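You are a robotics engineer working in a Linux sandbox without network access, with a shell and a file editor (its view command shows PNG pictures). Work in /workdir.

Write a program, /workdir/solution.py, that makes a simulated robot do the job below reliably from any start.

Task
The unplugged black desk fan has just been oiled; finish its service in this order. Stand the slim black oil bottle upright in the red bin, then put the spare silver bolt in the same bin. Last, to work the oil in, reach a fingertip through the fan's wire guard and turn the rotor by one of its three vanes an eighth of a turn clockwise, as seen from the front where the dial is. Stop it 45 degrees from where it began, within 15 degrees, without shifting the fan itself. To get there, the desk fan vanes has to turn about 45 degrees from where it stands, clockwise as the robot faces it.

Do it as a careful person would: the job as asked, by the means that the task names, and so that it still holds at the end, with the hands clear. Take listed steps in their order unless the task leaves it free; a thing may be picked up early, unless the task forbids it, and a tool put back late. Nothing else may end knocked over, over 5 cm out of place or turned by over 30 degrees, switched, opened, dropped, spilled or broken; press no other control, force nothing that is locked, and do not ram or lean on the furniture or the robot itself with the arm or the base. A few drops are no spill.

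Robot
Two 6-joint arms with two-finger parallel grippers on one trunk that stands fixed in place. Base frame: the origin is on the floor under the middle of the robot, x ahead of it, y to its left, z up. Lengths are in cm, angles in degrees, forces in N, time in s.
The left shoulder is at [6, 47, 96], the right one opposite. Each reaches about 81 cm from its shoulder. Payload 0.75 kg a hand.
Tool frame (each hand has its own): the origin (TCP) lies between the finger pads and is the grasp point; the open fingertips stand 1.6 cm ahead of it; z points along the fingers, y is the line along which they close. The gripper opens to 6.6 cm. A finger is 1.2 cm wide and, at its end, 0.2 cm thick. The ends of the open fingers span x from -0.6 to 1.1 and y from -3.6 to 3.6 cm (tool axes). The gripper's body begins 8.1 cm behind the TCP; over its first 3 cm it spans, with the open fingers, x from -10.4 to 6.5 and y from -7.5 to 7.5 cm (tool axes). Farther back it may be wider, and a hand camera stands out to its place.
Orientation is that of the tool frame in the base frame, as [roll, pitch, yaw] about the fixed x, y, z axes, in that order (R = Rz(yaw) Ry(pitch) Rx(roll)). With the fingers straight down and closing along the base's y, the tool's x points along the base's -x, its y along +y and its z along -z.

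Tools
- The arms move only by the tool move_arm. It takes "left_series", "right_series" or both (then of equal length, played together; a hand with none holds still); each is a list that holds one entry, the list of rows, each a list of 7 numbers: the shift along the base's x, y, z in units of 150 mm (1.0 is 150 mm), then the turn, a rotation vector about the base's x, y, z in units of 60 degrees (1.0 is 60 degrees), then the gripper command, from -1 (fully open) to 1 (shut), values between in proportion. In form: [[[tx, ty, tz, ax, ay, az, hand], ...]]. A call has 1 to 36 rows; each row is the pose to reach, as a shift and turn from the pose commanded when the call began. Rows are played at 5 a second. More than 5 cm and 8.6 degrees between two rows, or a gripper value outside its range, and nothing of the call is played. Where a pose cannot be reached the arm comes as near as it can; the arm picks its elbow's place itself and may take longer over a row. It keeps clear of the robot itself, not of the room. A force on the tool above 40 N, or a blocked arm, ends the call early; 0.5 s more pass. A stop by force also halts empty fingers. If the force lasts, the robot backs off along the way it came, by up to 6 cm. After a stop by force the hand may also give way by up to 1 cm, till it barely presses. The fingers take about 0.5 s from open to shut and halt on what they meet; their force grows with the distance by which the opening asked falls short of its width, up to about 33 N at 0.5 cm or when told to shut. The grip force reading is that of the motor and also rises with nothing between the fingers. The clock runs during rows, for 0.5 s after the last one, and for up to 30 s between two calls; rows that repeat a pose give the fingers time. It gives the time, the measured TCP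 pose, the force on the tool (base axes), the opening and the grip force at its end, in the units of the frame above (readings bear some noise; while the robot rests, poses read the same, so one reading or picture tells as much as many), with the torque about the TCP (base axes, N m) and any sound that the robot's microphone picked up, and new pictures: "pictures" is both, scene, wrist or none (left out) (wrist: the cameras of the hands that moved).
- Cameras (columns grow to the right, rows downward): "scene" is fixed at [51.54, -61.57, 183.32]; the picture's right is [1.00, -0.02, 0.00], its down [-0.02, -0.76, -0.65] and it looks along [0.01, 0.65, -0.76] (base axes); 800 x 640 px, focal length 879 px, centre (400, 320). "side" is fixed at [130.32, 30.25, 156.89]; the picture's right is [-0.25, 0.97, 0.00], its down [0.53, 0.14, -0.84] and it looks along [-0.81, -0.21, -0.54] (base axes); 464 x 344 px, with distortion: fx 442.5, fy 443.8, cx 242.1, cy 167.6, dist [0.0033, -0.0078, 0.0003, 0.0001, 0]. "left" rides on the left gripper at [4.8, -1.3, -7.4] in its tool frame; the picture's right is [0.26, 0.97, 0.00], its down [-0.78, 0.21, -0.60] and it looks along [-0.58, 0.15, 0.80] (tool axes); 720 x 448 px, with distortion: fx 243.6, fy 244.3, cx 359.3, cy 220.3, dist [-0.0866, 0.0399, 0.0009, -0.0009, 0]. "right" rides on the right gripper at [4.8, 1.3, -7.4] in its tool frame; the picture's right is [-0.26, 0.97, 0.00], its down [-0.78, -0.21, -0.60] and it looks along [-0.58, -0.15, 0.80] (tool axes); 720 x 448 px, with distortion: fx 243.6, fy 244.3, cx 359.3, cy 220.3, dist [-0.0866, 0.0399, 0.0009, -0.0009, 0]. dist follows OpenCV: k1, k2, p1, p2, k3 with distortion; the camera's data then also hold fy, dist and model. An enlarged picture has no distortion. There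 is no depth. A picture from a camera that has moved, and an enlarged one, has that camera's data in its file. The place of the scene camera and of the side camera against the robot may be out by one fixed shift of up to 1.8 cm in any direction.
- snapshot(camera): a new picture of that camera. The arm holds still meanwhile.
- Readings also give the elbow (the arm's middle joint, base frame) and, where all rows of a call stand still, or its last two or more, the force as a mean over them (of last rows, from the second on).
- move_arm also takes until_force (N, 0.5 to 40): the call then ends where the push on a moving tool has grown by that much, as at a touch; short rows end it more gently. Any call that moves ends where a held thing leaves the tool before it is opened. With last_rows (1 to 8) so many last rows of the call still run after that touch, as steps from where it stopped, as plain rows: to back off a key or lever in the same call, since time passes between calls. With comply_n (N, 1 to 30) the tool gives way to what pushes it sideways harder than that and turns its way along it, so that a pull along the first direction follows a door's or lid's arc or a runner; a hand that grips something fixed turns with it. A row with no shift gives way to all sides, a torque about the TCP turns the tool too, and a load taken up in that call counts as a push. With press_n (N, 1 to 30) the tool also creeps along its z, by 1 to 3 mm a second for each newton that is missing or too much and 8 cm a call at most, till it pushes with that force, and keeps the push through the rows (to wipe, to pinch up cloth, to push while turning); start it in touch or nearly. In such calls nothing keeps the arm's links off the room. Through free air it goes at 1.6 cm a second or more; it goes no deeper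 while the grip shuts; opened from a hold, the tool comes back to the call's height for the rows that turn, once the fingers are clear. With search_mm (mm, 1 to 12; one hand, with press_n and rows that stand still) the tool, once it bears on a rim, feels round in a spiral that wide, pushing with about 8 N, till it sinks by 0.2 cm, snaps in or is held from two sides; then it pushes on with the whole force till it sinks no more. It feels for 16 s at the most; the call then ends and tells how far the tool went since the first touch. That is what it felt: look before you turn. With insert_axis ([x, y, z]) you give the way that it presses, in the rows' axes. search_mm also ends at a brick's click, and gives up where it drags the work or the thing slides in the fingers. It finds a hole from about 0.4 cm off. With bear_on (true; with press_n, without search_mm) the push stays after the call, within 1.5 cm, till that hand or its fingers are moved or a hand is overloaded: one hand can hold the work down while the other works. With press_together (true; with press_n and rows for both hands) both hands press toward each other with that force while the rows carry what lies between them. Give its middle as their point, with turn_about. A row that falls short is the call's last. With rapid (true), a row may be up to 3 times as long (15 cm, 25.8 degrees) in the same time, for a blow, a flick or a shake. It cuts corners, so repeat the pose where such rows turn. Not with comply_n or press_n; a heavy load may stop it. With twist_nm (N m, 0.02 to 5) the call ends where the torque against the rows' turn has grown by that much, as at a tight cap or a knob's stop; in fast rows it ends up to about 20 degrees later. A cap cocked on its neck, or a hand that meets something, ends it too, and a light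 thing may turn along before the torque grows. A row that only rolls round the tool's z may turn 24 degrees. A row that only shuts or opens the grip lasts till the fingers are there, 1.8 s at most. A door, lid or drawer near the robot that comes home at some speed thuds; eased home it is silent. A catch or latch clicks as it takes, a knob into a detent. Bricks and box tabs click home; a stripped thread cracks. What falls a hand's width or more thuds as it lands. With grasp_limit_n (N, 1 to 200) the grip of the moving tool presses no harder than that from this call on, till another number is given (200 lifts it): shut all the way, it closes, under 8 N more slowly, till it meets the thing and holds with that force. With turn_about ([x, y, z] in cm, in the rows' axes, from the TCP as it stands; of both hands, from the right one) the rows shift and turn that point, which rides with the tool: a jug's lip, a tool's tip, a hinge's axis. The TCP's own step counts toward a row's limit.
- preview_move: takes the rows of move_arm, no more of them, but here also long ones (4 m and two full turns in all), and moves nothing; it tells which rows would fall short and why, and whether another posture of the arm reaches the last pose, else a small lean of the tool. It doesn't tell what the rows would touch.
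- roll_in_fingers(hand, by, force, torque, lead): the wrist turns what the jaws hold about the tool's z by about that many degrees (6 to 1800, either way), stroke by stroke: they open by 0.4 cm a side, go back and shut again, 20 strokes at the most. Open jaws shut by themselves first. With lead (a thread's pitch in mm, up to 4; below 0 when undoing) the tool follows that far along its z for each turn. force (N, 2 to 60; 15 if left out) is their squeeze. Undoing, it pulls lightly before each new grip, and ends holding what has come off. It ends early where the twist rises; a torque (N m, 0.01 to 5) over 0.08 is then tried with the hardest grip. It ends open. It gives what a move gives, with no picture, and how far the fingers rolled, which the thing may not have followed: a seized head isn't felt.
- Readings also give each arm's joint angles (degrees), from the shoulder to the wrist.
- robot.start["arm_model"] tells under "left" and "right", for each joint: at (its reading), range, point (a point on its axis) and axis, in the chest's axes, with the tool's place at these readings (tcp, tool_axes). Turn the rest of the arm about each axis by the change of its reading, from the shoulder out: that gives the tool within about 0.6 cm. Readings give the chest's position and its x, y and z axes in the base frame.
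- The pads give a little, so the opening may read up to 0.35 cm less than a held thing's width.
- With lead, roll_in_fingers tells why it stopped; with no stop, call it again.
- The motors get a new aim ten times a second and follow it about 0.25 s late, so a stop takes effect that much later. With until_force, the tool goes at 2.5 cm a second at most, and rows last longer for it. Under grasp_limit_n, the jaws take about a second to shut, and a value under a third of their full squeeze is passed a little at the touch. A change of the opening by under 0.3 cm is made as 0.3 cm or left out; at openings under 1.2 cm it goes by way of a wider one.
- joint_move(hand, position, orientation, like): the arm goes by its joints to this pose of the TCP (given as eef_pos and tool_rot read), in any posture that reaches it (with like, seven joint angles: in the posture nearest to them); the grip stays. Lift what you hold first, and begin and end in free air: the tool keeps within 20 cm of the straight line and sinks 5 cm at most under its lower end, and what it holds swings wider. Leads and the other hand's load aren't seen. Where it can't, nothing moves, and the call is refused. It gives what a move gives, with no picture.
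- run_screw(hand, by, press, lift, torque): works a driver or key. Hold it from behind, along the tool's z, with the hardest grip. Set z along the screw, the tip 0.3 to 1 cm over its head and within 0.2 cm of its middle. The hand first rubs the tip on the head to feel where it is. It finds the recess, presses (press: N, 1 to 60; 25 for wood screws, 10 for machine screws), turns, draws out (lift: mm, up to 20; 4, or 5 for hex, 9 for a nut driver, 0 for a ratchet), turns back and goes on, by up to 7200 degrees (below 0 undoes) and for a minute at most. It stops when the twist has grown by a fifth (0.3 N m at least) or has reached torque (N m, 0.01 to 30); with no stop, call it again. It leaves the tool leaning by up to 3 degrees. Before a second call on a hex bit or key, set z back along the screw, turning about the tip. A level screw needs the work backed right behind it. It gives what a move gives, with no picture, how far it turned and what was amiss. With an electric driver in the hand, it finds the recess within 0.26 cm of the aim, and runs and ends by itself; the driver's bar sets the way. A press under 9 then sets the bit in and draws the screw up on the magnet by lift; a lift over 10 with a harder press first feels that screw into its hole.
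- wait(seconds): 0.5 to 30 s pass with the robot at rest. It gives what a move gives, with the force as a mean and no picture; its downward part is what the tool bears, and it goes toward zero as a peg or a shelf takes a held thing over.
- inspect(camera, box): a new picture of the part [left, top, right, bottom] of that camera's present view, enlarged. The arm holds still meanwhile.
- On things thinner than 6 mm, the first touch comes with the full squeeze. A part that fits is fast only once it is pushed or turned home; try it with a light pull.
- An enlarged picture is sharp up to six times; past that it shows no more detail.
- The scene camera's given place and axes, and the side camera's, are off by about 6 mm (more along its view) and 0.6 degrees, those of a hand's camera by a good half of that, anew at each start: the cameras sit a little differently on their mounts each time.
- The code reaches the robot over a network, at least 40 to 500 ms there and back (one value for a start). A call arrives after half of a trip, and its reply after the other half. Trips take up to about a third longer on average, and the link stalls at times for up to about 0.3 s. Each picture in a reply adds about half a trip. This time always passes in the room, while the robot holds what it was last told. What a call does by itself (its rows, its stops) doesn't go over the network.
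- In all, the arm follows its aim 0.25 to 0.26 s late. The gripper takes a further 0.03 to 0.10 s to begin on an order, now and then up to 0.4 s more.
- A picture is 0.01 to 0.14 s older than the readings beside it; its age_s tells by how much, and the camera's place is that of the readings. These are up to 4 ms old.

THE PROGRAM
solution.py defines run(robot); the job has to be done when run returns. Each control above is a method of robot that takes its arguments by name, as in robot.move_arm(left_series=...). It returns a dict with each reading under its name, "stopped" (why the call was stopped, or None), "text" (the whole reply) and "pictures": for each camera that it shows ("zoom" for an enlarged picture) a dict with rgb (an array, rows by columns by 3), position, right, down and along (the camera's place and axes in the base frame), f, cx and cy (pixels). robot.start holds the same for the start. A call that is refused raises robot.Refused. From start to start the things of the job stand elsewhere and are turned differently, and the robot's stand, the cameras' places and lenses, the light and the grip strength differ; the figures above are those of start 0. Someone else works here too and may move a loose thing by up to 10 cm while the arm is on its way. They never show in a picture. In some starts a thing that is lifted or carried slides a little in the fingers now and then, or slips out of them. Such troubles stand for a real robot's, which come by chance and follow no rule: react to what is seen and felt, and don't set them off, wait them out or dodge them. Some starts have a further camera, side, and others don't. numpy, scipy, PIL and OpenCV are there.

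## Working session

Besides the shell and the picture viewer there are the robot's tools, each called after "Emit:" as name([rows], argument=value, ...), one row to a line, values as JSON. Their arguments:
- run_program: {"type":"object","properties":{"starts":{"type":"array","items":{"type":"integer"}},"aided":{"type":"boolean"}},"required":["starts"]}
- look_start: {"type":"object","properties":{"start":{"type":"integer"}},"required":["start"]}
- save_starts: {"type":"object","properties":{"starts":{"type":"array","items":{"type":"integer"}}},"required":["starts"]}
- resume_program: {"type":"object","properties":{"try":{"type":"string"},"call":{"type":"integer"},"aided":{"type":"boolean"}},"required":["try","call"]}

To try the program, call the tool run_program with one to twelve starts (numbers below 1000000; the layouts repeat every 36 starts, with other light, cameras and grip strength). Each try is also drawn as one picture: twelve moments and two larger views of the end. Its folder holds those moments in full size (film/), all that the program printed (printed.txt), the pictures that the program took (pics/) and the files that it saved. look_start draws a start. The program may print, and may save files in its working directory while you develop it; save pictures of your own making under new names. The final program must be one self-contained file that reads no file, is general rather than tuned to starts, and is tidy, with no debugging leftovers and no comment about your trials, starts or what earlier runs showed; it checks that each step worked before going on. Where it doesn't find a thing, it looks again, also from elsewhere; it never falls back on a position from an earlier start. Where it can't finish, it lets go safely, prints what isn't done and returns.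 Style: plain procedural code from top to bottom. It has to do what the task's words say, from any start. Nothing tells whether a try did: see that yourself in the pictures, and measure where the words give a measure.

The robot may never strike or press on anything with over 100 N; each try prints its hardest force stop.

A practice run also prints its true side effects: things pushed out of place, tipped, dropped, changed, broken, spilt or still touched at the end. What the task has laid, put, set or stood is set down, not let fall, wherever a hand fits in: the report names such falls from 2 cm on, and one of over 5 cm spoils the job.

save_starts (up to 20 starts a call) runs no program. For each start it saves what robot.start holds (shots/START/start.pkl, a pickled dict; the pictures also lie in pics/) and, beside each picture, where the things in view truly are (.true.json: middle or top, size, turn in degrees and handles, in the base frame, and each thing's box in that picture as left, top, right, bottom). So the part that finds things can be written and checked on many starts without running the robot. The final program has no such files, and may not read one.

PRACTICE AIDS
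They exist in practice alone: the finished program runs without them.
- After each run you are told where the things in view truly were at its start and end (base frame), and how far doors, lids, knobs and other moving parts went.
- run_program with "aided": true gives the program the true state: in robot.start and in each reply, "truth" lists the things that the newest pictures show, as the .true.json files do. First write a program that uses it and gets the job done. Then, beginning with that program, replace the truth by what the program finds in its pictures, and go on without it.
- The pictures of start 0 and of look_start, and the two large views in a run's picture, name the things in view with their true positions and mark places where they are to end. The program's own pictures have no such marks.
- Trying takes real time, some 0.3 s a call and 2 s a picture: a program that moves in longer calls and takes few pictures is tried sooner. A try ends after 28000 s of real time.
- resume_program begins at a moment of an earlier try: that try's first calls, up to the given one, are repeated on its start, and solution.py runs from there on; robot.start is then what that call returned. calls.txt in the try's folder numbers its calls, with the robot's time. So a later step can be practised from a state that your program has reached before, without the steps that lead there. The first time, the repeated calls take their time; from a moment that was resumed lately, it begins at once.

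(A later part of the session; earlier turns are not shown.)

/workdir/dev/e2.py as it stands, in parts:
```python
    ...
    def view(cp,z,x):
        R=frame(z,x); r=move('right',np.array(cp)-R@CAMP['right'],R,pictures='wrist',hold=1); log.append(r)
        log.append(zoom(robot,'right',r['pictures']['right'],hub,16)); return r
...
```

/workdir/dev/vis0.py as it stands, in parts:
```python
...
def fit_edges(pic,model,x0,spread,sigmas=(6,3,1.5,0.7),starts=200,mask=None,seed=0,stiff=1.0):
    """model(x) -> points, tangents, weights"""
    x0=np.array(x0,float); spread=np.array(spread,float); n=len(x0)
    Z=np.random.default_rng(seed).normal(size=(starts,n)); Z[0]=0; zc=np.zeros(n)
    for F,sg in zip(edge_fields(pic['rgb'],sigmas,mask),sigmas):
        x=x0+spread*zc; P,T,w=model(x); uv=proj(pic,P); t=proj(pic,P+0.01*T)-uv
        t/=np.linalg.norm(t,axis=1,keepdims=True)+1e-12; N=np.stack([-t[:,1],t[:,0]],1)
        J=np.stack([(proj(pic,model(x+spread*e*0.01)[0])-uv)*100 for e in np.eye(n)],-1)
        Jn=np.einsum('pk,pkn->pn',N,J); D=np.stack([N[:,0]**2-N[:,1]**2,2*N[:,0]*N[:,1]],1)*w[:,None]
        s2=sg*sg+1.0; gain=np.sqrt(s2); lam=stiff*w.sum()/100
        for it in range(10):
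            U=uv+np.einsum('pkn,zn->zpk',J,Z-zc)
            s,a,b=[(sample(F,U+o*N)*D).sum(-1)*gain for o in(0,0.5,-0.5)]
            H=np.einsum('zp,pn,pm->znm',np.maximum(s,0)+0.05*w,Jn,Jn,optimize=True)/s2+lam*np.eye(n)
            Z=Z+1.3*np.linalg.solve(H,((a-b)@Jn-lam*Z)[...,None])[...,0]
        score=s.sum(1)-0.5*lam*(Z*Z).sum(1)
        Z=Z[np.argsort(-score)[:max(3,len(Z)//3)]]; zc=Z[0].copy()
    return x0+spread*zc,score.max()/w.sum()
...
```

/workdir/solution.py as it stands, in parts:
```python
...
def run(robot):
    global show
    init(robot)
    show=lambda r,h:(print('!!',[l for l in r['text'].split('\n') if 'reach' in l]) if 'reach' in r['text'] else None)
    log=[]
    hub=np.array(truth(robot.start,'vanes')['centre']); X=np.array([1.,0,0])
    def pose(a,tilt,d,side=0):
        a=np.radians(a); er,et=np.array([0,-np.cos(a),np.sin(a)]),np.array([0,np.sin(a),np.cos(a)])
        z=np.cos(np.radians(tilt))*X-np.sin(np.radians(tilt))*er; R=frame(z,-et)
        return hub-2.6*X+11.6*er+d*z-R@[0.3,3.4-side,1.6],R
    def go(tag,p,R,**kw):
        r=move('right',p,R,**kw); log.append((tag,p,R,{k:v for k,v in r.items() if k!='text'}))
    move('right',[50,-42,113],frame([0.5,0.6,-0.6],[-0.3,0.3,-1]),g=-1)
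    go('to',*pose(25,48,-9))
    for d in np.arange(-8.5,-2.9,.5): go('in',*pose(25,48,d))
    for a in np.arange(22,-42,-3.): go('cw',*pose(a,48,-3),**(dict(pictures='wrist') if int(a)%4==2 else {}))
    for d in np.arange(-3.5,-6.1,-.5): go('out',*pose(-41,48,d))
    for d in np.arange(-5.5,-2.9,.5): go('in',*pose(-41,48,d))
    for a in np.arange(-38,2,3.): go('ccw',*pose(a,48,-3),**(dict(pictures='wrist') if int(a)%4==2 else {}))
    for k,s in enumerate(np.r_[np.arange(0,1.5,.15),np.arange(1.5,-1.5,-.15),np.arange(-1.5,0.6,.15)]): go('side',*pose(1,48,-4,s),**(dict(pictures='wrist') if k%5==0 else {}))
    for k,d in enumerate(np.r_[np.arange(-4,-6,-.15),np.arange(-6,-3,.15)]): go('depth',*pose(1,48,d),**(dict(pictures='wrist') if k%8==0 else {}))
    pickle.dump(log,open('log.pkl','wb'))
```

View /workdir/v/m.png

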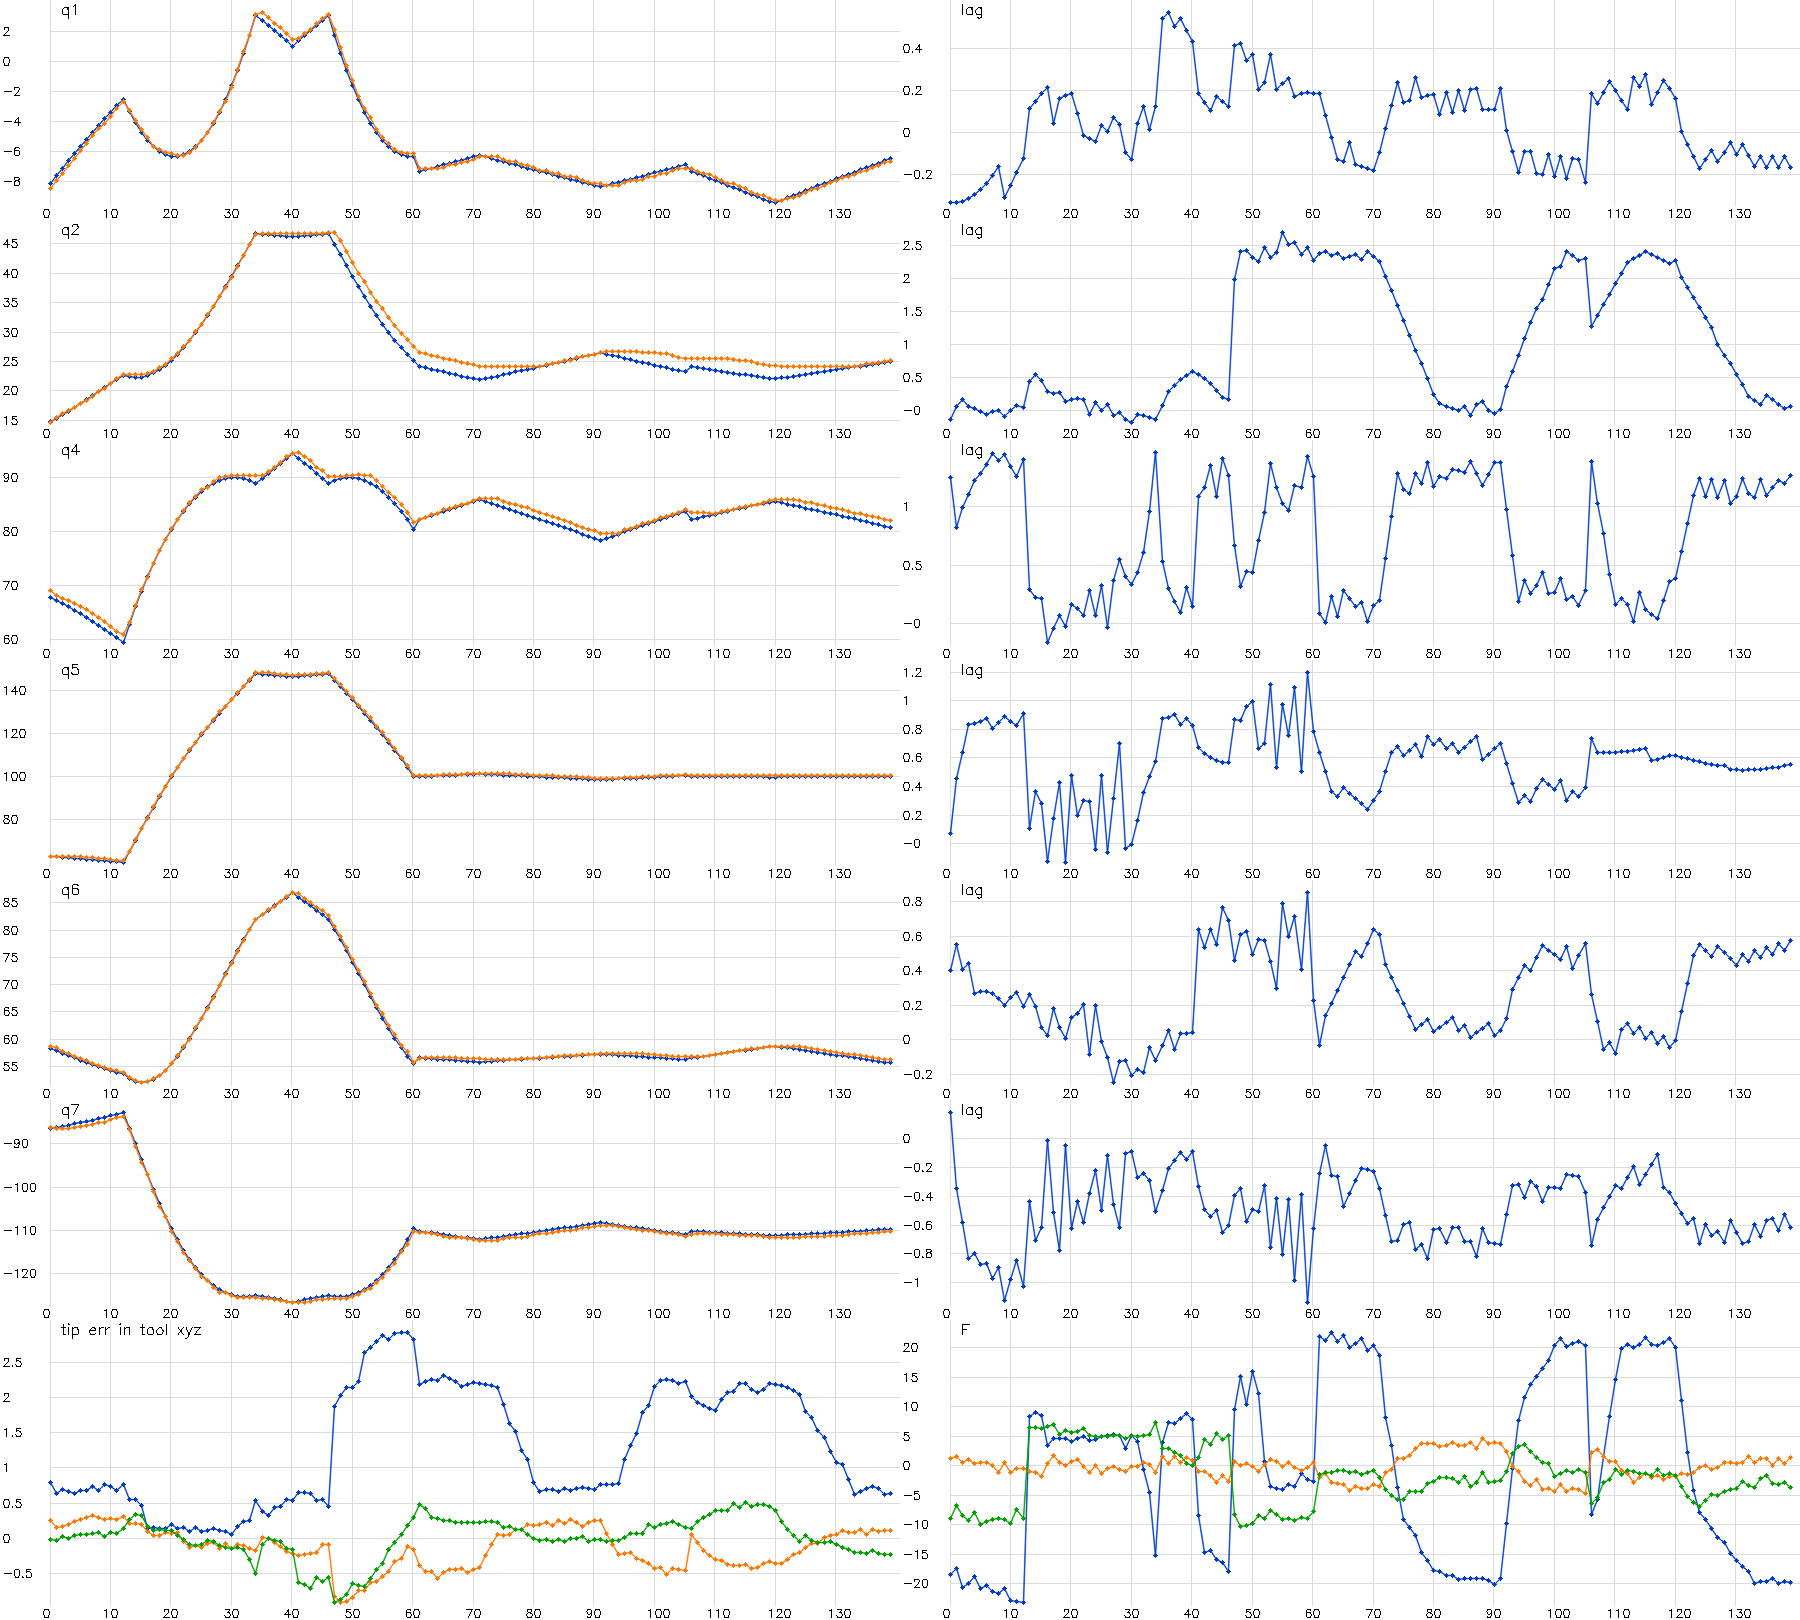

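```bash
cd /workdir
python3 -c "
import pickle,numpy as np
for i in (12,5):
  s=pickle.load(open(f'shots/{i}/start.pkl','rb'))
  print(s['chest position'],s['chest axes'])
  for h in('left','right'):
    for k,v in s['arm_model'][h].items(): print(h,k,v)
for i in range(20):
  s=pickle.load(open(f'shots/{i}/start.pkl','rb')); print(s['chest position'],s['left_eef_pos'],s['right_eef_pos'],s['right_tool_rot'])
"
```

```text
[-0.01, 0.02, 95.99] [[1.0, 0.0, 0.0], [0.0, 1.0, 0.0], [0.0, 0.0, 1.0]]
left at [0.03, -19.29, 0.0, 90.77, -0.11, 108.89, 0.05]
left range [[-175.0, 175.0], [-104.0, 70.0], [0.0, 0.0], [2.0, 178.0], [-175.0, 175.0], [-105.0, 126.0], [-175.0, 175.0]]
left point [[6.0, 47.0, -4.8], [6.0, 47.0, 0.0], [6.0, 47.0, 0.0], [1.71, 47.0, 30.28], [20.68, 46.99, 36.63], [30.16, 46.99, 39.81], [30.09, 47.01, 29.34]]
left axis [[0.0, 0.0, -1.0], [0.0005, 1.0, 0.0], [0.0, 0.0, 0.0], [0.0005, 1.0, 0.0], [-0.9482, 0.0005, -0.3176], [-0.0001, 1.0, 0.0019], [0.0065, -0.0019, 1.0]]
left slides [False, False, False, False, False, False, False]
left tcp [30.04, 47.02, 19.84]
left tool_axes [[-1.0, -0.0018, 0.0057], [-0.0018, 1.0, 0.0019], [-0.0057, 0.0019, -1.0]]
right at [0.0, -19.23, 0.0, 90.78, 0.13, 108.86, 0.07]
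right range [[-175.0, 175.0], [-104.0, 70.0], [0.0, 0.0], [2.0, 178.0], [-175.0, 175.0], [-105.0, 126.0], [-175.0, 175.0]]
right point [[6.0, -47.0, -4.81], [6.0, -47.0, 0.0], [6.0, -47.0, 0.0], [1.74, -47.0, 30.29], [20.71, -47.0, 36.62], [30.2, -47.0, 39.79], [30.12, -46.98, 29.31]]
right axis [[0.0, 0.0, 1.0], [-0.0001, 1.0, 0.0], [0.0, 0.0, 0.0], [-0.0001, 1.0, 0.0], [0.9486, 0.0001, 0.3166], [-0.0008, 1.0, 0.0021], [-0.0071, 0.0021, -1.0]]
right slides [False, False, False, False, False, False, False]
right tcp [30.06, -46.96, 19.81]
right tool_axes [[-1.0, 0.0012, 0.0063], [0.0012, 1.0, 0.0021], [-0.0063, 0.0021, -1.0]]
[-0.0, -0.02, 95.99] [[1.0, 0.0, 0.0], [0.0, 1.0, 0.0], [0.0, 0.0, 1.0]]
left at [0.12, -19.22, 0.0, 90.84, -0.1, 108.89, 0.07]
left range [[-175.0, 175.0], [-104.0, 70.0], [0.0, 0.0], [2.0, 178.0], [-175.0, 175.0], [-105.0, 126.0], [-175.0, 175.0]]
left point [[6.0, 47.0, -4.8], [6.0, 47.0, 0.0], [6.0, 47.0, 0.0], [1.75, 47.01, 30.29], [20.73, 46.97, 36.59], [30.22, 46.95, 39.75], [30.13, 46.97, 29.27]]
left axis [[0.0, 0.0, -1.0], [0.0021, 1.0, 0.0], [0.0, 0.0, 0.0], [0.0021, 1.0, 0.0], [-0.949, 0.002, -0.3152], [0.0015, 1.0, 0.0017], [0.009, -0.0017, 1.0]]
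left slides [False, False, False, False, False, False, False]
left tcp [30.05, 46.98, 19.77]
left tool_axes [[-1.0, -0.0004, 0.0082], [-0.0004, 1.0, 0.0017], [-0.0082, 0.0017, -1.0]]
right at [0.06, -19.31, 0.0, 90.77, -0.1, 108.91, 0.16]
right range [[-175.0, 175.0], [-104.0, 70.0], [0.0, 0.0], [2.0, 178.0], [-175.0, 175.0], [-105.0, 126.0], [-175.0, 175.0]]
right point [[6.0, -47.0, -4.81], [6.0, -47.0, 0.0], [6.0, -47.0, 0.0], [1.7, -47.0, 30.28], [20.66, -46.98, 36.64], [30.14, -46.97, 39.82], [30.08, -46.99, 29.35]]
right axis [[0.0, 0.0, 1.0], [-0.001, 1.0, 0.0], [0.0, 0.0, 0.0], [-0.001, 1.0, 0.0], [0.9481, 0.001, 0.318], [-0.0005, 1.0, -0.0017], [-0.0064, -0.0017, -1.0]]
right slides [False, False, False, False, False, False, False]
right tcp [30.02, -47.01, 19.85]
right tool_axes [[-1.0, 0.0031, 0.0056], [0.0031, 1.0, -0.0017], [-0.0056, -0.0017, -1.0]]
[-0.01, -0.01, 95.99] [30.02, 47.05, 115.79] [30.06, -47.04, 115.83] [-179.9, -0.3, -180.0]
[0.02, -0.01, 96.0] [30.03, 47.06, 115.79] [30.05, -47.04, 115.86] [-179.9, -0.4, -179.9]
[-0.01, -0.01, 96.01] [30.04, 46.99, 115.79] [30.07, -47.02, 115.81] [-179.9, -0.5, -180.0]
[-0.01, -0.0, 96.01] [30.03, 47.02, 115.81] [30.05, -47.02, 115.82] [-179.8, -0.4, 179.8]
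[0.02, -0.02, 96.0] [30.04, 47.02, 115.78] [30.08, -47.0, 115.81] [-179.9, -0.4, 179.9]
[-0.0, -0.02, 95.99] [30.06, 46.98, 115.77] [30.01, -47.01, 115.84] [-179.9, -0.3, 179.8]
[-0.01, -0.01, 96.0] [30.06, 47.04, 115.83] [30.07, -46.96, 115.81] [179.9, -0.4, 179.9]
[0.02, 0.0, 95.99] [30.02, 46.96, 115.77] [30.05, -46.98, 115.77] [179.9, -0.5, 179.8]
[0.01, -0.01, 95.98] [30.06, 47.03, 115.77] [30.06, -46.95, 115.82] [179.9, -0.3, 179.9]
[-0.0, -0.0, 96.02] [30.01, 46.98, 115.82] [30.02, -47.01, 115.82] [179.9, -0.5, 179.8]
[0.0, -0.01, 95.99] [30.03, 47.05, 115.76] [30.07, -47.04, 115.8] [-179.9, -0.4, -179.9]
[0.01, -0.0, 95.99] [30.03, 47.04, 115.79] [30.02, -46.96, 115.84] [179.9, -0.3, -179.8]
[-0.01, 0.02, 95.99] [30.02, 47.03, 115.83] [30.06, -46.97, 115.81] [179.9, -0.4, 179.9]
[-0.01, -0.0, 96.01] [30.03, 47.0, 115.82] [30.06, -46.98, 115.81] [-179.9, -0.4, -179.8]
[-0.0, -0.01, 95.98] [30.03, 46.97, 115.8] [30.07, -46.96, 115.82] [179.9, -0.4, -180.0]
[-0.01, -0.01, 96.0] [30.04, 46.96, 115.82] [30.04, -46.95, 115.85] [179.9, -0.3, 179.9]
[0.0, -0.01, 96.01] [30.04, 47.0, 115.85] [30.05, -47.03, 115.84] [-179.9, -0.4, 180.0]
[0.01, -0.02, 95.98] [30.02, 47.03, 115.84] [30.08, -46.98, 115.8] [179.9, -0.4, 179.9]
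[-0.02, -0.01, 96.0] [30.02, 46.98, 115.81] [30.05, -46.96, 115.87] [179.9, -0.4, -179.8]
[0.0, 0.0, 96.01] [30.09, 46.99, 115.83] [30.07, -47.03, 115.81] [-179.9, -0.4, -179.9]
```

```bash
mkdir -p /workdir/src && cd /workdir && cat > src/a_geom.py <<'EOF'
"""Finish the service of the desk fan: bottle into the bin, bolt into the bin, rotor turned by 45 degrees.

Lengths are in cm and angles in degrees. A pose is a pair (position, rotation matrix).
"""
import cv2
import numpy as np
from scipy.spatial.transform import Rotation

X, Y, Z = np.eye(3)


class Trouble(Exception):
    """A step cannot be finished."""


# ---------------------------------------------------------------- geometry

def norm(v):
    return np.linalg.norm(v, axis=-1)


def unit(v):
    v = np.asarray(v, float)
    return v / norm(v)[..., None]


def sind(a):
    return np.sin(np.radians(a))


def cosd(a):
    return np.cos(np.radians(a))


def angle(y, x):
    return np.degrees(np.arctan2(y, x))


def wrap(a, period=360):
    return (a + period / 2) % period - period / 2


def turn(vector):
    """Rotation matrices of rotation vectors."""
    vector = np.asarray(vector, float)
    return Rotation.from_rotvec(vector.reshape(-1, 3), degrees=True).as_matrix().reshape(*vector.shape, 3)


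def about(axis, a):
    return turn(np.multiply.outer(a, axis))


def turn_vector(R):
    return Rotation.from_matrix(R).as_rotvec(degrees=True)


def heading(a):
    return np.stack([cosd(a), sind(a), 0 * np.asarray(a)], -1)


def segment(a, b, count):
    """Points along a straight edge, and its direction at each."""
    a, b = np.array(a, float), np.array(b, float)
    return a + (np.arange(count)[:, None] + 0.5) / count * (b - a), np.tile(unit(b - a), (count, 1))


def joined(parts):
    return [np.concatenate(column) for column in zip(*parts)]


EOF
cat > src/b_arm.py <<'EOF'
# ---------------------------------------------------------------- arms

def tool_reading(reply, hand):
    return (np.array(reply[hand + "_eef_pos"], float),
            Rotation.from_euler("xyz", reply[hand + "_tool_rot"], degrees=True).as_matrix())


def make_arm(start, hand):
    """An arm's dimensions and its state. 'lag' is how far each joint rests from its aim after rising and falling."""
    model = start["arm_model"][hand]
    point = np.array(model["point"])
    upper = point[3] - point[1]
    sign = np.sign(model["axis"][0][2])
    signs = np.array([sign, 1, 1, sign, 1, sign])
    arm = dict(hand=hand, shoulder=point[1] + start["chest position"], upper=norm(upper),
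               fore=norm(point[5] - point[3]), tool=norm(model["tcp"] - point[5]),
               crank=angle(np.hypot(*upper[:2]) * np.sign(upper[0]), upper[2]) - model["at"][1],
               limits=np.sort(np.delete(model["range"], 2, 0) * signs[:, None]).T,
               lag=np.array([[-0.16, 0, 0.2, -0.2, 0.05, -0.22], [0.16, 2.3, 1.25, 0.2, 0.55, 0.22]]),
               way=np.zeros(6), q=np.delete(model["at"], 2) * signs, opening=start[hand + "_width"])
    take_reading(arm, start)
    arm["aim"] = arm["home"] = arm["q"]
    return arm


def take_reading(arm, reply):
    arm["reply"] = reply
    arm["pose"] = tool_reading(reply, arm["hand"])
    arm["width"] = reply[arm["hand"] + "_width"]
    arm["q"] = inverse(arm, *arm["pose"], np.sign(reply[arm["hand"] + "_joint angles"][5]))


def linkage(arm, q):
    """Elbow, wrist, tool point and tool rotation at joint angles q."""
    waist = about(Z, q[..., 0])
    fore = waist @ about(Y, q[..., 1] + q[..., 2])
    elbow = arm["shoulder"] + arm["upper"] * (waist @ about(Y, q[..., 1] + arm["crank"]))[..., 2]
    wrist = elbow + arm["fore"] * fore[..., 2]
    R = fore @ about(Z, q[..., 3]) @ about(Y, q[..., 4]) @ about(Z, q[..., 5])
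    return elbow, wrist, wrist + arm["tool"] * R[..., 2], R


def inverse(arm, p, R, branch=1):
    """Joint angles for tool poses, elbow up. Beyond reach the elbow comes out straight."""
    d = p - arm["tool"] * R[..., 2] - arm["shoulder"]
    a, b = arm["upper"], arm["fore"]
    bend = np.degrees(np.arccos(np.clip((norm(d) ** 2 - a * a - b * b) / (2 * a * b), -1, 1)))
    waist = angle(d[..., 1], d[..., 0])
    lean = angle(norm(d[..., :2]), d[..., 2]) - angle(b * sind(bend), a + b * cosd(bend))
    W = np.swapaxes(about(Z, waist) @ about(Y, lean + bend), -1, -2) @ R
    return np.stack([waist, lean - arm["crank"], bend + arm["crank"],
                     angle(branch * W[..., 1, 2], branch * W[..., 0, 2]),
                     branch * np.degrees(np.arccos(np.clip(W[..., 2, 2], -1, 1))),
                     angle(branch * W[..., 2, 1], -branch * W[..., 2, 0])], -1)


def joint_margin(arm, q):
    """Degrees left to the joint limits, to a straight elbow and to a straight wrist."""
    to_limit = np.minimum(q - arm["limits"][0], arm["limits"][1] - q).min(-1) - 4
    return np.minimum(to_limit, np.minimum(q[..., 2] - arm["crank"] - 14, q[..., 4] - 10))


def play(robot, arm, path, opening=None, hold=0, look=False, **options):
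    """Run through a list of joint angles, aiming past each joint's dead band so that the tool gets there."""
    hand, before = arm["hand"], arm["q"]
    arm["opening"] = arm["opening"] if opening is None else opening
    aims, way, lag, last = [arm["aim"]], np.zeros(6), arm["q"] - arm["aim"], arm["q"]
    for q in path:
        moves = np.abs(q - last) > 0.04
        way = np.where(moves, np.sign(q - last), way)
        lag = np.where(way > 0, arm["lag"][0], np.where(way < 0, arm["lag"][1], lag))
        last = np.where(moves, q, last)
        _, _, p, R = linkage(arm, np.array([aims[-1], last - lag]))
        count = int(max(norm(p[1] - p[0]) / 4, norm(turn_vector(R[1] @ R[0].T)) / 7.5)) + 1
        aims += list(np.linspace(aims[-1], last - lag, count + 1)[1:])
    aims += [aims[-1]] * hold
    for first in range(0, len(aims) - 1, 36):
        _, _, p, R = linkage(arm, np.array(aims[first:first + 37]))
        grip = np.full(len(p) - 1, np.clip(1 - 2 * arm["opening"] / OPEN, -1, 1))
        rows = np.column_stack([(p[1:] - p[0]) / 15, turn_vector(R[1:] @ R[0].T) / 60, grip])
        if look and first + 37 >= len(aims):
            options["pictures"] = "wrist"
        reply = robot.move_arm(**{hand + "_series": [rows.tolist()]}, **options)
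        take_reading(arm, reply)
        if reply["stopped"] or "out of reach" in reply["text"]:
            arm["aim"], arm["way"] = arm["q"] - arm["lag"].mean(0), np.zeros(6)
            return False
    arm["aim"] = aims[-1]
    miss = np.clip(arm["q"] - last, -1.5, 1.5) * np.abs(way)
    reversed_nearby = (way * arm["way"] < 0) & (np.abs(arm["q"] - before).max() < 6)
    arm["lag"] += 0.7 * miss * [(way > 0) | ~reversed_nearby, (way < 0) | ~reversed_nearby]
    arm["lag"][1] = np.maximum(arm["lag"][1], arm["lag"][0] + 0.1)
    arm["way"] = np.where(way != 0, way, arm["way"])
    return True


def straight(arm, start, goal, step):
    """Joint angles along the straight way between two tool poses."""
    shift, swing = goal[0] - start[0], turn_vector(goal[1] @ start[1].T)
    count = int(max(norm(shift) / step, norm(swing) / (2.5 * step))) + 1
    share = np.arange(1, count + 1)[:, None] / count
    return inverse(arm, start[0] + share * shift, turn(share * swing) @ start[1])


def move(robot, arm, goal, step=2.0, **options):
    return play(robot, arm, straight(arm, arm["pose"], goal, step), **options)


EOF
sed -i 's/^X, Y, Z = np.eye(3)/X, Y, Z = np.eye(3)\nOPEN = 6.6/' src/a_geom.py
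cat > src/c_cam.py <<'EOF'
# ---------------------------------------------------------------- cameras and edge fitting

AXES = ("right", "down", "along")
BINS = 12


def project(picture, points):
    d = np.asarray(points, float) - picture["position"]
    depth = np.maximum(d @ picture["along"], 0.3)
    x, y = d @ picture["right"] / depth, d @ picture["down"] / depth
    k1, k2, p1, p2, _ = picture.get("dist", np.zeros(5))
    r = np.minimum(x * x + y * y, 4)
    radial = 1 + k1 * r + k2 * r * r
    x, y = x * radial + 2 * p1 * x * y + p2 * (r + 2 * x * x), y * radial + p1 * (r + 2 * y * y) + 2 * p2 * x * y
    return np.stack([picture["f"] * x + picture["cx"], picture.get("fy", picture["f"]) * y + picture["cy"]], -1)


def carried(camera, p, R):
    """The camera after its frame has been turned by R and shifted by p."""
    return {**camera, "position": R @ camera["position"] + p, **{k: R @ camera[k] for k in AXES}}


def edge_maps(rgb, mask):
    """Edge strength, freed of contrast, in one map for each direction."""
    image = cv2.GaussianBlur(np.sqrt(rgb.astype(np.float32) + 4), (0, 0), 0.7)
    gx, gy = cv2.Sobel(image, -1, 1, 0) / 8, cv2.Sobel(image, -1, 0, 1) / 8
    xx, yy, xy = (gx * gx).mean(2), (gy * gy).mean(2), (gx * gy).mean(2)
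    energy = xx + yy + 1e-9
    strength = mask * energy / (cv2.GaussianBlur(energy, (0, 0), 2.5) + 4 * np.percentile(energy, 20) + 0.002)
    return [(strength * (0.5 + 0.5 * ((xx - yy) * cosd(a) + 2 * xy * sind(a)) / energy) ** 6).astype(np.float32)
            for a in np.arange(BINS) * 360 / BINS]


def edge_field(maps, blur):
    around = (2 * int(3 * blur + 4) + 1,) * 2
    field = np.array([cv2.GaussianBlur(m, (0, 0), blur) - 0.6 * cv2.blur(m, around) for m in maps])
    field[:, [0, -1]] = 0
    return field * np.float32(np.hypot(blur, 1))


def edge_response(field, pixels, normals):
    height = field.shape[1]
    layer = np.round(angle(normals[..., 1], normals[..., 0]) * BINS / 180) % BINS
    u, v = pixels[..., 0] - 0.5, np.clip(pixels[..., 1] - 0.5, 0, height - 1) + layer * height
    return cv2.remap(field.reshape(BINS * height, -1), u.astype(np.float32), v.astype(np.float32), cv2.INTER_LINEAR)


def edge_pixels(picture, points, tangents):
    pixels = project(picture, points)
    along = unit(project(picture, points + 0.01 * tangents) - pixels + 1e-12)
    return pixels, along[..., ::-1] * [-1, 1]


def fit_edges(picture, model, spread, blurs, starts=100, mask=1):
    """Parameters, near zero by 'spread', that lay model(parameters) = (points, tangents, weights) on the edges."""
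    spread, size = np.array(spread, float), len(spread)
    trials = np.random.default_rng(0).normal(size=(starts, size))
    trials[0] = best = np.zeros(size)
    maps = edge_maps(picture["rgb"], mask)
    for blur in blurs:
        field = edge_field(maps, blur)
        points, tangents, weights = model(best * spread)
        pixels, normals = edge_pixels(picture, points, tangents)
        slope = np.stack([100 * (project(picture, model((best + 0.01 * e) * spread)[0]) - pixels)
                          for e in np.eye(size)], -1)
        across = np.einsum("pk,pkn->pn", normals, slope)
        products = (across[:, :, None] * across[:, None]).reshape(len(points), -1)
        prior = weights.sum() / 300
        for _ in range(10):
            places = pixels + ((trials - best) @ slope.reshape(-1, size).T).reshape(len(trials), -1, 2)
            here, ahead, behind = [weights * edge_response(field, places + k * normals, normals) for k in (0, 0.5, -0.5)]
            curvature = ((np.maximum(here, 0) + 0.03 * weights) @ products).reshape(-1, size, size) / (blur * blur + 1)
            pull = (ahead - behind) @ across - prior * trials
            trials = trials + np.linalg.solve(curvature + prior * np.eye(size), pull[..., None])[..., 0]
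        scores = here.sum(1) - 0.5 * prior * (trials ** 2).sum(1)
        trials = trials[np.argsort(-scores)[:max(3, len(trials) // 3)]]
        best = trials[0]
    return best * spread, scores.max() / weights.sum()


# ---------------------------------------------------------------- hand cameras

FINGER_EDGES = [((0.81, 0, 1.6), (-0.16, 0, 1.57), 12), ((0.81, 0.18, 1.6), (1.7, 2.08, -2.72), 30),
                ((-0.16, -0.02, 1.57), (-2.41, 0.62, -4.72), 30), ((0.2, 0.17, -0.15), (-1.7, 0.7, -5.55), 15),
                ((-1.7, 0.7, -5.55), (0.28, 0.73, -5.53), 10), ((0.2, 0.17, -0.15), (0.8, 0.49, -3.22), 10)]
FINGER_HULLS = [[(1, -0.2, 1.8), (-0.3, -0.2, 1.8), (1, 0.3, 1.8), (-2.8, 0.4, -5.5), (2.1, 2.7, -3.7),
                 (2.1, 0.5, -3.7), (-2, 3, -5.5)],
                [(2.1, 2.7, -3.7), (2.1, 0.5, -3.7), (3.3, 0.6, -4.6), (3.3, 3, -4.6), (3.3, 0.6, -6), (2.5, 3, -6),
                 (-2.8, 0.4, -5.5), (-2, 3, -6)]]


def calibrate(arm, picture):
    """Find the hand camera's true place on the tool from the fingers in its picture; returns how well they fit."""
    p, R = arm["pose"]
    camera = carried(picture, -R.T @ p, R.T)
    points, tangents = joined([segment(*edge) for edge in FINGER_EDGES])
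    points = points + Y * arm["width"] / 2
    points, tangents = [np.r_[v, v * [1, -1, 1]] for v in (points, tangents)]
    eye = camera["position"]

    def model(x):
        return (points - eye) @ turn(x[:3]).T + eye + x[3:], tangents, np.ones(len(points))

    x, score = fit_edges(camera, model, [0.35, 0.35, 0.35, 0.4, 0.3, 0.45], (8, 4, 2, 1))
    back = turn(-x[:3])
    arm["mount"] = {"position": eye - back @ x[3:], **{k: back @ camera[k] for k in AXES}}
    return score


def hand_view(arm, picture=None):
    """A hand camera's picture with its calibrated place, and a mask of what the fingers leave free."""
    camera = {**(picture or arm["reply"]["pictures"][arm["hand"]]), **arm["mount"]}
    free = np.ones(camera["rgb"].shape[:2], np.uint8)
    for hull in FINGER_HULLS:
        for side in (-1, 1):
            outline = project(camera, (hull + Y * arm["width"] / 2) * [1, side, 1])
            cv2.fillConvexPoly(free, cv2.convexHull(outline.astype(np.int32)), 0)
    return {**carried(camera, *arm["pose"]), "free": free}


EOF
cat > src/d_fan.py <<'EOF'
# ---------------------------------------------------------------- the fan
# Its frame lies in the middle of the guard's rim, with x along the shaft, away from the dial.
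# Angles round the shaft count anticlockwise from the right, as seen from the front.

def outward(a):
    return np.stack([0 * np.asarray(a), -cosd(a), sind(a)], -1)


def guard_edges():
    """Badge, middle ring, rim and wires: points, tangents, facing, weights and half widths."""
    parts = []
    a = np.arange(0, 360, 2.5)
    for x, r, half, facing, weight in ((-4.44, 3.95, 0, (-1, 0), 1), (-3.81, 8.45, 0, (-1, 0.15), 2),
                                       (0, 13.23, 0.3, (-0.6, 1), 2)):
        parts.append((x * X + r * outward(a), outward(a + 90), unit(facing[0] * X + facing[1] * outward(a)),
                      np.full(len(a), weight), half * (-1) ** np.arange(len(a))))
    wire = [(-4.23, 4.15), (-3.72, 8.5), (-3.54, 9.9), (-3.18, 10.9), (-2.35, 11.87), (-1.48, 12.43), (-0.5, 12.76)]
    a = np.arange(0, 360, 7.5)
    for first, second, count in zip(wire, wire[1:], (4, 1, 1, 1, 1, 1)):
        for (x, r), (dx, dr) in zip(*segment(first, second, count)):
            parts.append((x * X + r * outward(a), dx * X + dr * outward(a), dx * outward(a) - dr * X,
                          np.full(len(a), 1.4 if count == 1 else 1), 0 * a))
    return joined(parts)


def fit_guard(view, fan, pivot, spread, blurs, starts):
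    """The fan's pose in a picture, from a guess that is right to 'spread' (degrees about the pivot, cm)."""
    points, tangents, facing, weights, half = guard_edges()
    points, tangents = points @ fan[1].T + fan[0], tangents @ fan[1].T
    to_eye = unit(view["position"] - points)
    weights = weights * np.clip(((facing @ fan[1].T * to_eye).sum(1) + 0.05) / 0.3, 0, 1)
    points = points + half[:, None] * unit(np.cross(tangents, to_eye))
    middle = np.array(view["rgb"].shape[1::-1]) / 2
    seen = (weights > 0) & (np.abs(project(view, points) - middle) < middle + 20).all(1) & (to_eye @ view["along"] < -0.3)
    if seen.sum() < 30:
        return fan, 0
    points, tangents, weights = points[seen] - pivot, tangents[seen], weights[seen]

    def model(x):
        return points @ turn(x[:3]).T + pivot + x[3:], tangents @ turn(x[:3]).T, weights

    x, score = fit_edges(view, model, np.repeat(spread, 3), blurs, starts, view.get("free", 1))
    return (turn(x[:3]) @ (fan[0] - pivot) + pivot + x[3:], turn(x[:3]) @ fan[1]), score


EOF
cat > dev/x13.py <<'EOF'
import pickle
np.set_printoptions(precision=2,suppress=True,linewidth=200)
TIP=np.array([.32,3.37,1.6]); FAX=np.array([0,-sind(14.7),cosd(14.7)]); FN=np.array([0,-cosd(14.7),-sind(14.7)])
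def truth(r,name): return [t for t in r['truth'] if name in t['name'] and 'centre' in t][0]
def section(fan,pts):
    Q=(np.array(pts)-fan[0])@fan[1]; return np.stack([Q[...,0],np.hypot(Q[...,1],Q[...,2]),angle(Q[...,2],-Q[...,1])],-1)
def slot_pose(fan,a,tilt,d,side,M=(-2.55,11.85)):
    z=cosd(tilt)*X-sind(tilt)*outward(a); x=-outward(a+90); R=np.column_stack([x,np.cross(z,x),z])
    return fan[0]+fan[1]@(M[0]*X+M[1]*outward(a)+R@(d*FAX+side*FN-TIP)),fan[1]@R
def run(robot):
    arm=make_arm(robot.start,'right'); print('cal',calibrate(arm,robot.start['pictures']['right']))
    fan=(np.array(truth(robot.start,'vanes')['centre']),np.eye(3)); log=[]
    def go(fanc,a,tilt,d,side,wide=False,look=True,tag=''):
        nonlocal fan
        goal=slot_pose(fanc,a,tilt,d,side); ok=move(robot,arm,goal,step=1.0,look=look)
        p,R=arm['pose']; e=R.T@(p+R@TIP-goal[0]-goal[1]@TIP)
        if not look: return
        fan,sc=fit_guard(hand_view(arm),fan,p+R@TIP,(2.5,.8) if wide else (.8,.25),(6,3,2,1.3) if wide else (3,2,1.3),300 if wide else 30)
        t=truth(arm['reply'],'vanes'); tip=section(fan,p+R@TIP); back=section(fan,p+R@(TIP-3*FAX))
        print(tag,ok,'a %d t %d d %.1f s %.2f'%(a,tilt,d,side),'err',e,'sc %.2f'%sc,'tip',tip,'ax %.1f'%angle(back[1]-tip[1],tip[0]-back[0]),'fan',fan[0],'true',t['pivot'],t['axis'],t['now'])
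        log.append((tag,(a,tilt,d,side),arm['pose'],fan,sc,arm['reply']))
    q=inverse(arm,*slot_pose(fan,20,45,-9,0)); play(robot,arm,np.linspace(arm['q'],q,25)[1:])
    go(fan,20,45,-7,0,True); go(fan,20,45,-4,0,True)
    for a,tilt in((20,45),(20,30),(20,55),(-5,45)):
        for d in(-3,-2,-1,0,1.0): go(fan,a,tilt,d,0,tag='in')
        f0=fan
        for s in(.3,.6,.9,1.2,1.5):
            go(f0,a,tilt,1.0,s,tag='out')
            if norm(slot_pose(fan,a,tilt,1,0)[0]-slot_pose(f0,a,tilt,1,0)[0])>.3: break
        go(f0,a,tilt,1.0,0,look=False)
        for s in(-.3,-.6,-.9,-1.2,-1.5):
            go(f0,a,tilt,1.0,s,tag='dome')
            if norm(slot_pose(fan,a,tilt,1,0)[0]-slot_pose(f0,a,tilt,1,0)[0])>.3: break
        go(f0,a,tilt,1.0,0,tag='mid')
        go(fan,a,tilt,-3,0,tag='back')
    pickle.dump((arm['mount'],log),open('log.pkl','wb'))
EOF
cat src/[a-d]_*.py dev/x13.py > solution.py && python3 - <<'EOF'
import pickle,numpy as np
from solution import *
s=pickle.load(open('shots/12/start.pkl','rb'))
for h in('left','right'):
    arm=make_arm(s,h); print({k:v for k,v in arm.items() if k!='reply'}); print(linkage(arm,arm['q'])); print(calibrate(arm,s['pictures'][h]),arm['mount'])
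L=pickle.load(open('runs/013_start12/log.pkl','rb'))
for i in(0,30,60): r=L[i][3]; print(inverse(arm,*tool_reading(r,'right')),r['right_joint angles'])
fan=(np.array([69.3,-20,111.5]),np.eye(3))
q=inverse(arm,*slot_pose(fan,20,45,-9,0)); print(linkage(arm,np.linspace(arm['q'],q,6))[2],q)
for y in(-15,-20,-25):
  for t in(30,40,45,50,55): print(y,t,[round(float(joint_margin(arm,inverse(arm,*slot_pose((np.array([69.3,y,111.5]),np.eye(3)),a,t,2.5,0))))) for a in range(40,-61,-10)])
EOF
```

```text
{'hand': 'left', 'shoulder': array([ 5.99, 47.02, 95.99]), 'upper': np.float64(30.582388722923525), 'fore': np.float64(30.003724768768294), 'tool': np.float64(19.970383070937824), 'crank': np.float64(11.226135511725989), 'limits': array([[-175., -104.,    2., -175., -105., -175.],
       [ 175.,   70.,  178.,  175.,  126.,  175.]]), 'lag': array([[-0.16,  0.  ,  0.2 , -0.2 ,  0.05, -0.22],
       [ 0.16,  2.3 ,  1.25,  0.2 ,  0.55,  0.22]]), 'way': array([0., 0., 0., 0., 0., 0.]), 'q': array([ -0.06, -19.34,  90.81,   0.1 , 108.83,  -0.12]), 'opening': 6.6, 'pose': (array([ 30.02,  47.03, 115.83]), array([[-1.  , -0.  , -0.01],
       [-0.  ,  1.  ,  0.  ],
       [ 0.01,  0.  , -1.  ]])), 'width': 6.6, 'aim': array([ -0.06, -19.34,  90.81,   0.1 , 108.83,  -0.12]), 'home': array([ -0.06, -19.34,  90.81,   0.1 , 108.83,  -0.12])}
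(array([  1.68,  47.02, 126.27]), array([ 30.12,  47.  , 135.8 ]), array([ 30.02,  47.03, 115.83]), array([[-1.  , -0.  , -0.01],
       [-0.  ,  1.  ,  0.  ],
       [ 0.01,  0.  , -1.  ]]))
1.5737798148861573 {'position': array([ 5.07, -1.48, -7.6 ]), 'right': array([ 0.26,  0.97, -0.  ]), 'down': array([-0.77,  0.2 , -0.6 ]), 'along': array([-0.58,  0.16,  0.8 ])}
{'hand': 'right', 'shoulder': array([  5.99, -46.98,  95.99]), 'upper': np.float64(30.588097358286277), 'fore': np.float64(30.003693106016133), 'tool': np.float64(19.980530523487108), 'crank': np.float64(11.224401663530019), 'limits': array([[-175., -104.,    2., -175., -105., -175.],
       [ 175.,   70.,  178.,  175.,  126.,  175.]]), 'lag': array([[-0.16,  0.  ,  0.2 , -0.2 ,  0.05, -0.22],
       [ 0.16,  2.3 ,  1.25,  0.2 ,  0.55,  0.22]]), 'way': array([0., 0., 0., 0., 0., 0.]), 'q': array([ -0.06, -19.21,  90.73,   0.11, 108.88,   0.07]), 'opening': 6.6, 'pose': (array([ 30.06, -46.97, 115.81]), array([[-1.  ,  0.  , -0.01],
       [ 0.  ,  1.  ,  0.  ],
       [ 0.01,  0.  , -1.  ]])), 'width': 6.6, 'aim': array([ -0.06, -19.21,  90.73,   0.11, 108.88,   0.07]), 'home': array([ -0.06, -19.21,  90.73,   0.11, 108.88,   0.07])}
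(array([  1.74, -46.98, 126.28]), array([ 30.2 , -47.01, 135.79]), array([ 30.06, -46.97, 115.81]), array([[-1.  ,  0.  , -0.01],
       [ 0.  ,  1.  ,  0.  ],
       [ 0.01,  0.  , -1.  ]]))
1.518777391712296 {'position': array([ 5.22,  1.66, -7.49]), 'right': array([-0.25,  0.97, -0.  ]), 'down': array([-0.78, -0.21, -0.6 ]), 'along': array([-0.58, -0.15,  0.8 ])}
[ -8.39  14.77  69.22  63.42  58.79 -86.07] [-8.4, 14.7, 0.0, 69.2, 63.3, 58.8, -86.1]
[  -1.68   39.44   90.44  136.09   73.99 -124.74] [-1.7, 39.4, 0.0, 90.4, 136.0, 74.0, -124.8]
[  -6.18   27.58   81.77  100.99   55.89 -110.07] [-6.1, 27.6, 0.0, 81.8, 101.0, 55.8, -110.1]
[[ 30.06 -46.97 115.81]
 [ 36.18 -42.65 114.77]
 [ 42.19 -38.9  115.  ]
 [ 48.24 -36.6  116.21]
 [ 54.33 -36.41 117.71]
 [ 60.23 -38.6  118.61]] [ -6.95   8.72  83.77  73.93  50.85 -96.08]
-15 30 [22, 15, 9, 11, 17, 25, 17, 9, 0, -7, -3]
-15 40 [2, 23, 24, 23, 27, 33, 30, 21, 11, 2, -7]
-15 45 [-14, 14, 29, 30, 32, 31, 27, 22, 16, 6, -3]
-15 50 [-14, -1, 21, 32, 31, 28, 24, 19, 14, 8, 0]
-15 55 [-14, -14, 10, 25, 27, 25, 21, 16, 10, 4, -2]
-20 30 [25, 17, 15, 17, 22, 29, 25, 15, 7, -2, -8]
-20 40 [10, 26, 29, 29, 32, 34, 30, 26, 16, 7, -2]
-20 45 [-14, 17, 30, 35, 34, 31, 28, 23, 18, 11, 1]
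-20 50 [-14, 4, 22, 32, 31, 28, 25, 20, 15, 10, 4]
-20 55 [-14, -14, 12, 25, 27, 25, 21, 17, 12, 6, 1]
-25 30 [27, 22, 21, 23, 28, 34, 31, 22, 13, 4, -4]
-25 40 [13, 26, 35, 35, 37, 34, 30, 26, 21, 12, 2]
-25 45 [-6, 17, 29, 35, 34, 31, 27, 23, 18, 14, 5]
-25 50 [-14, 4, 21, 31, 30, 28, 24, 20, 15, 10, 6]
-25 55 [-14, -14, 9, 23, 26, 24, 21, 16, 12, 7, 2]
```

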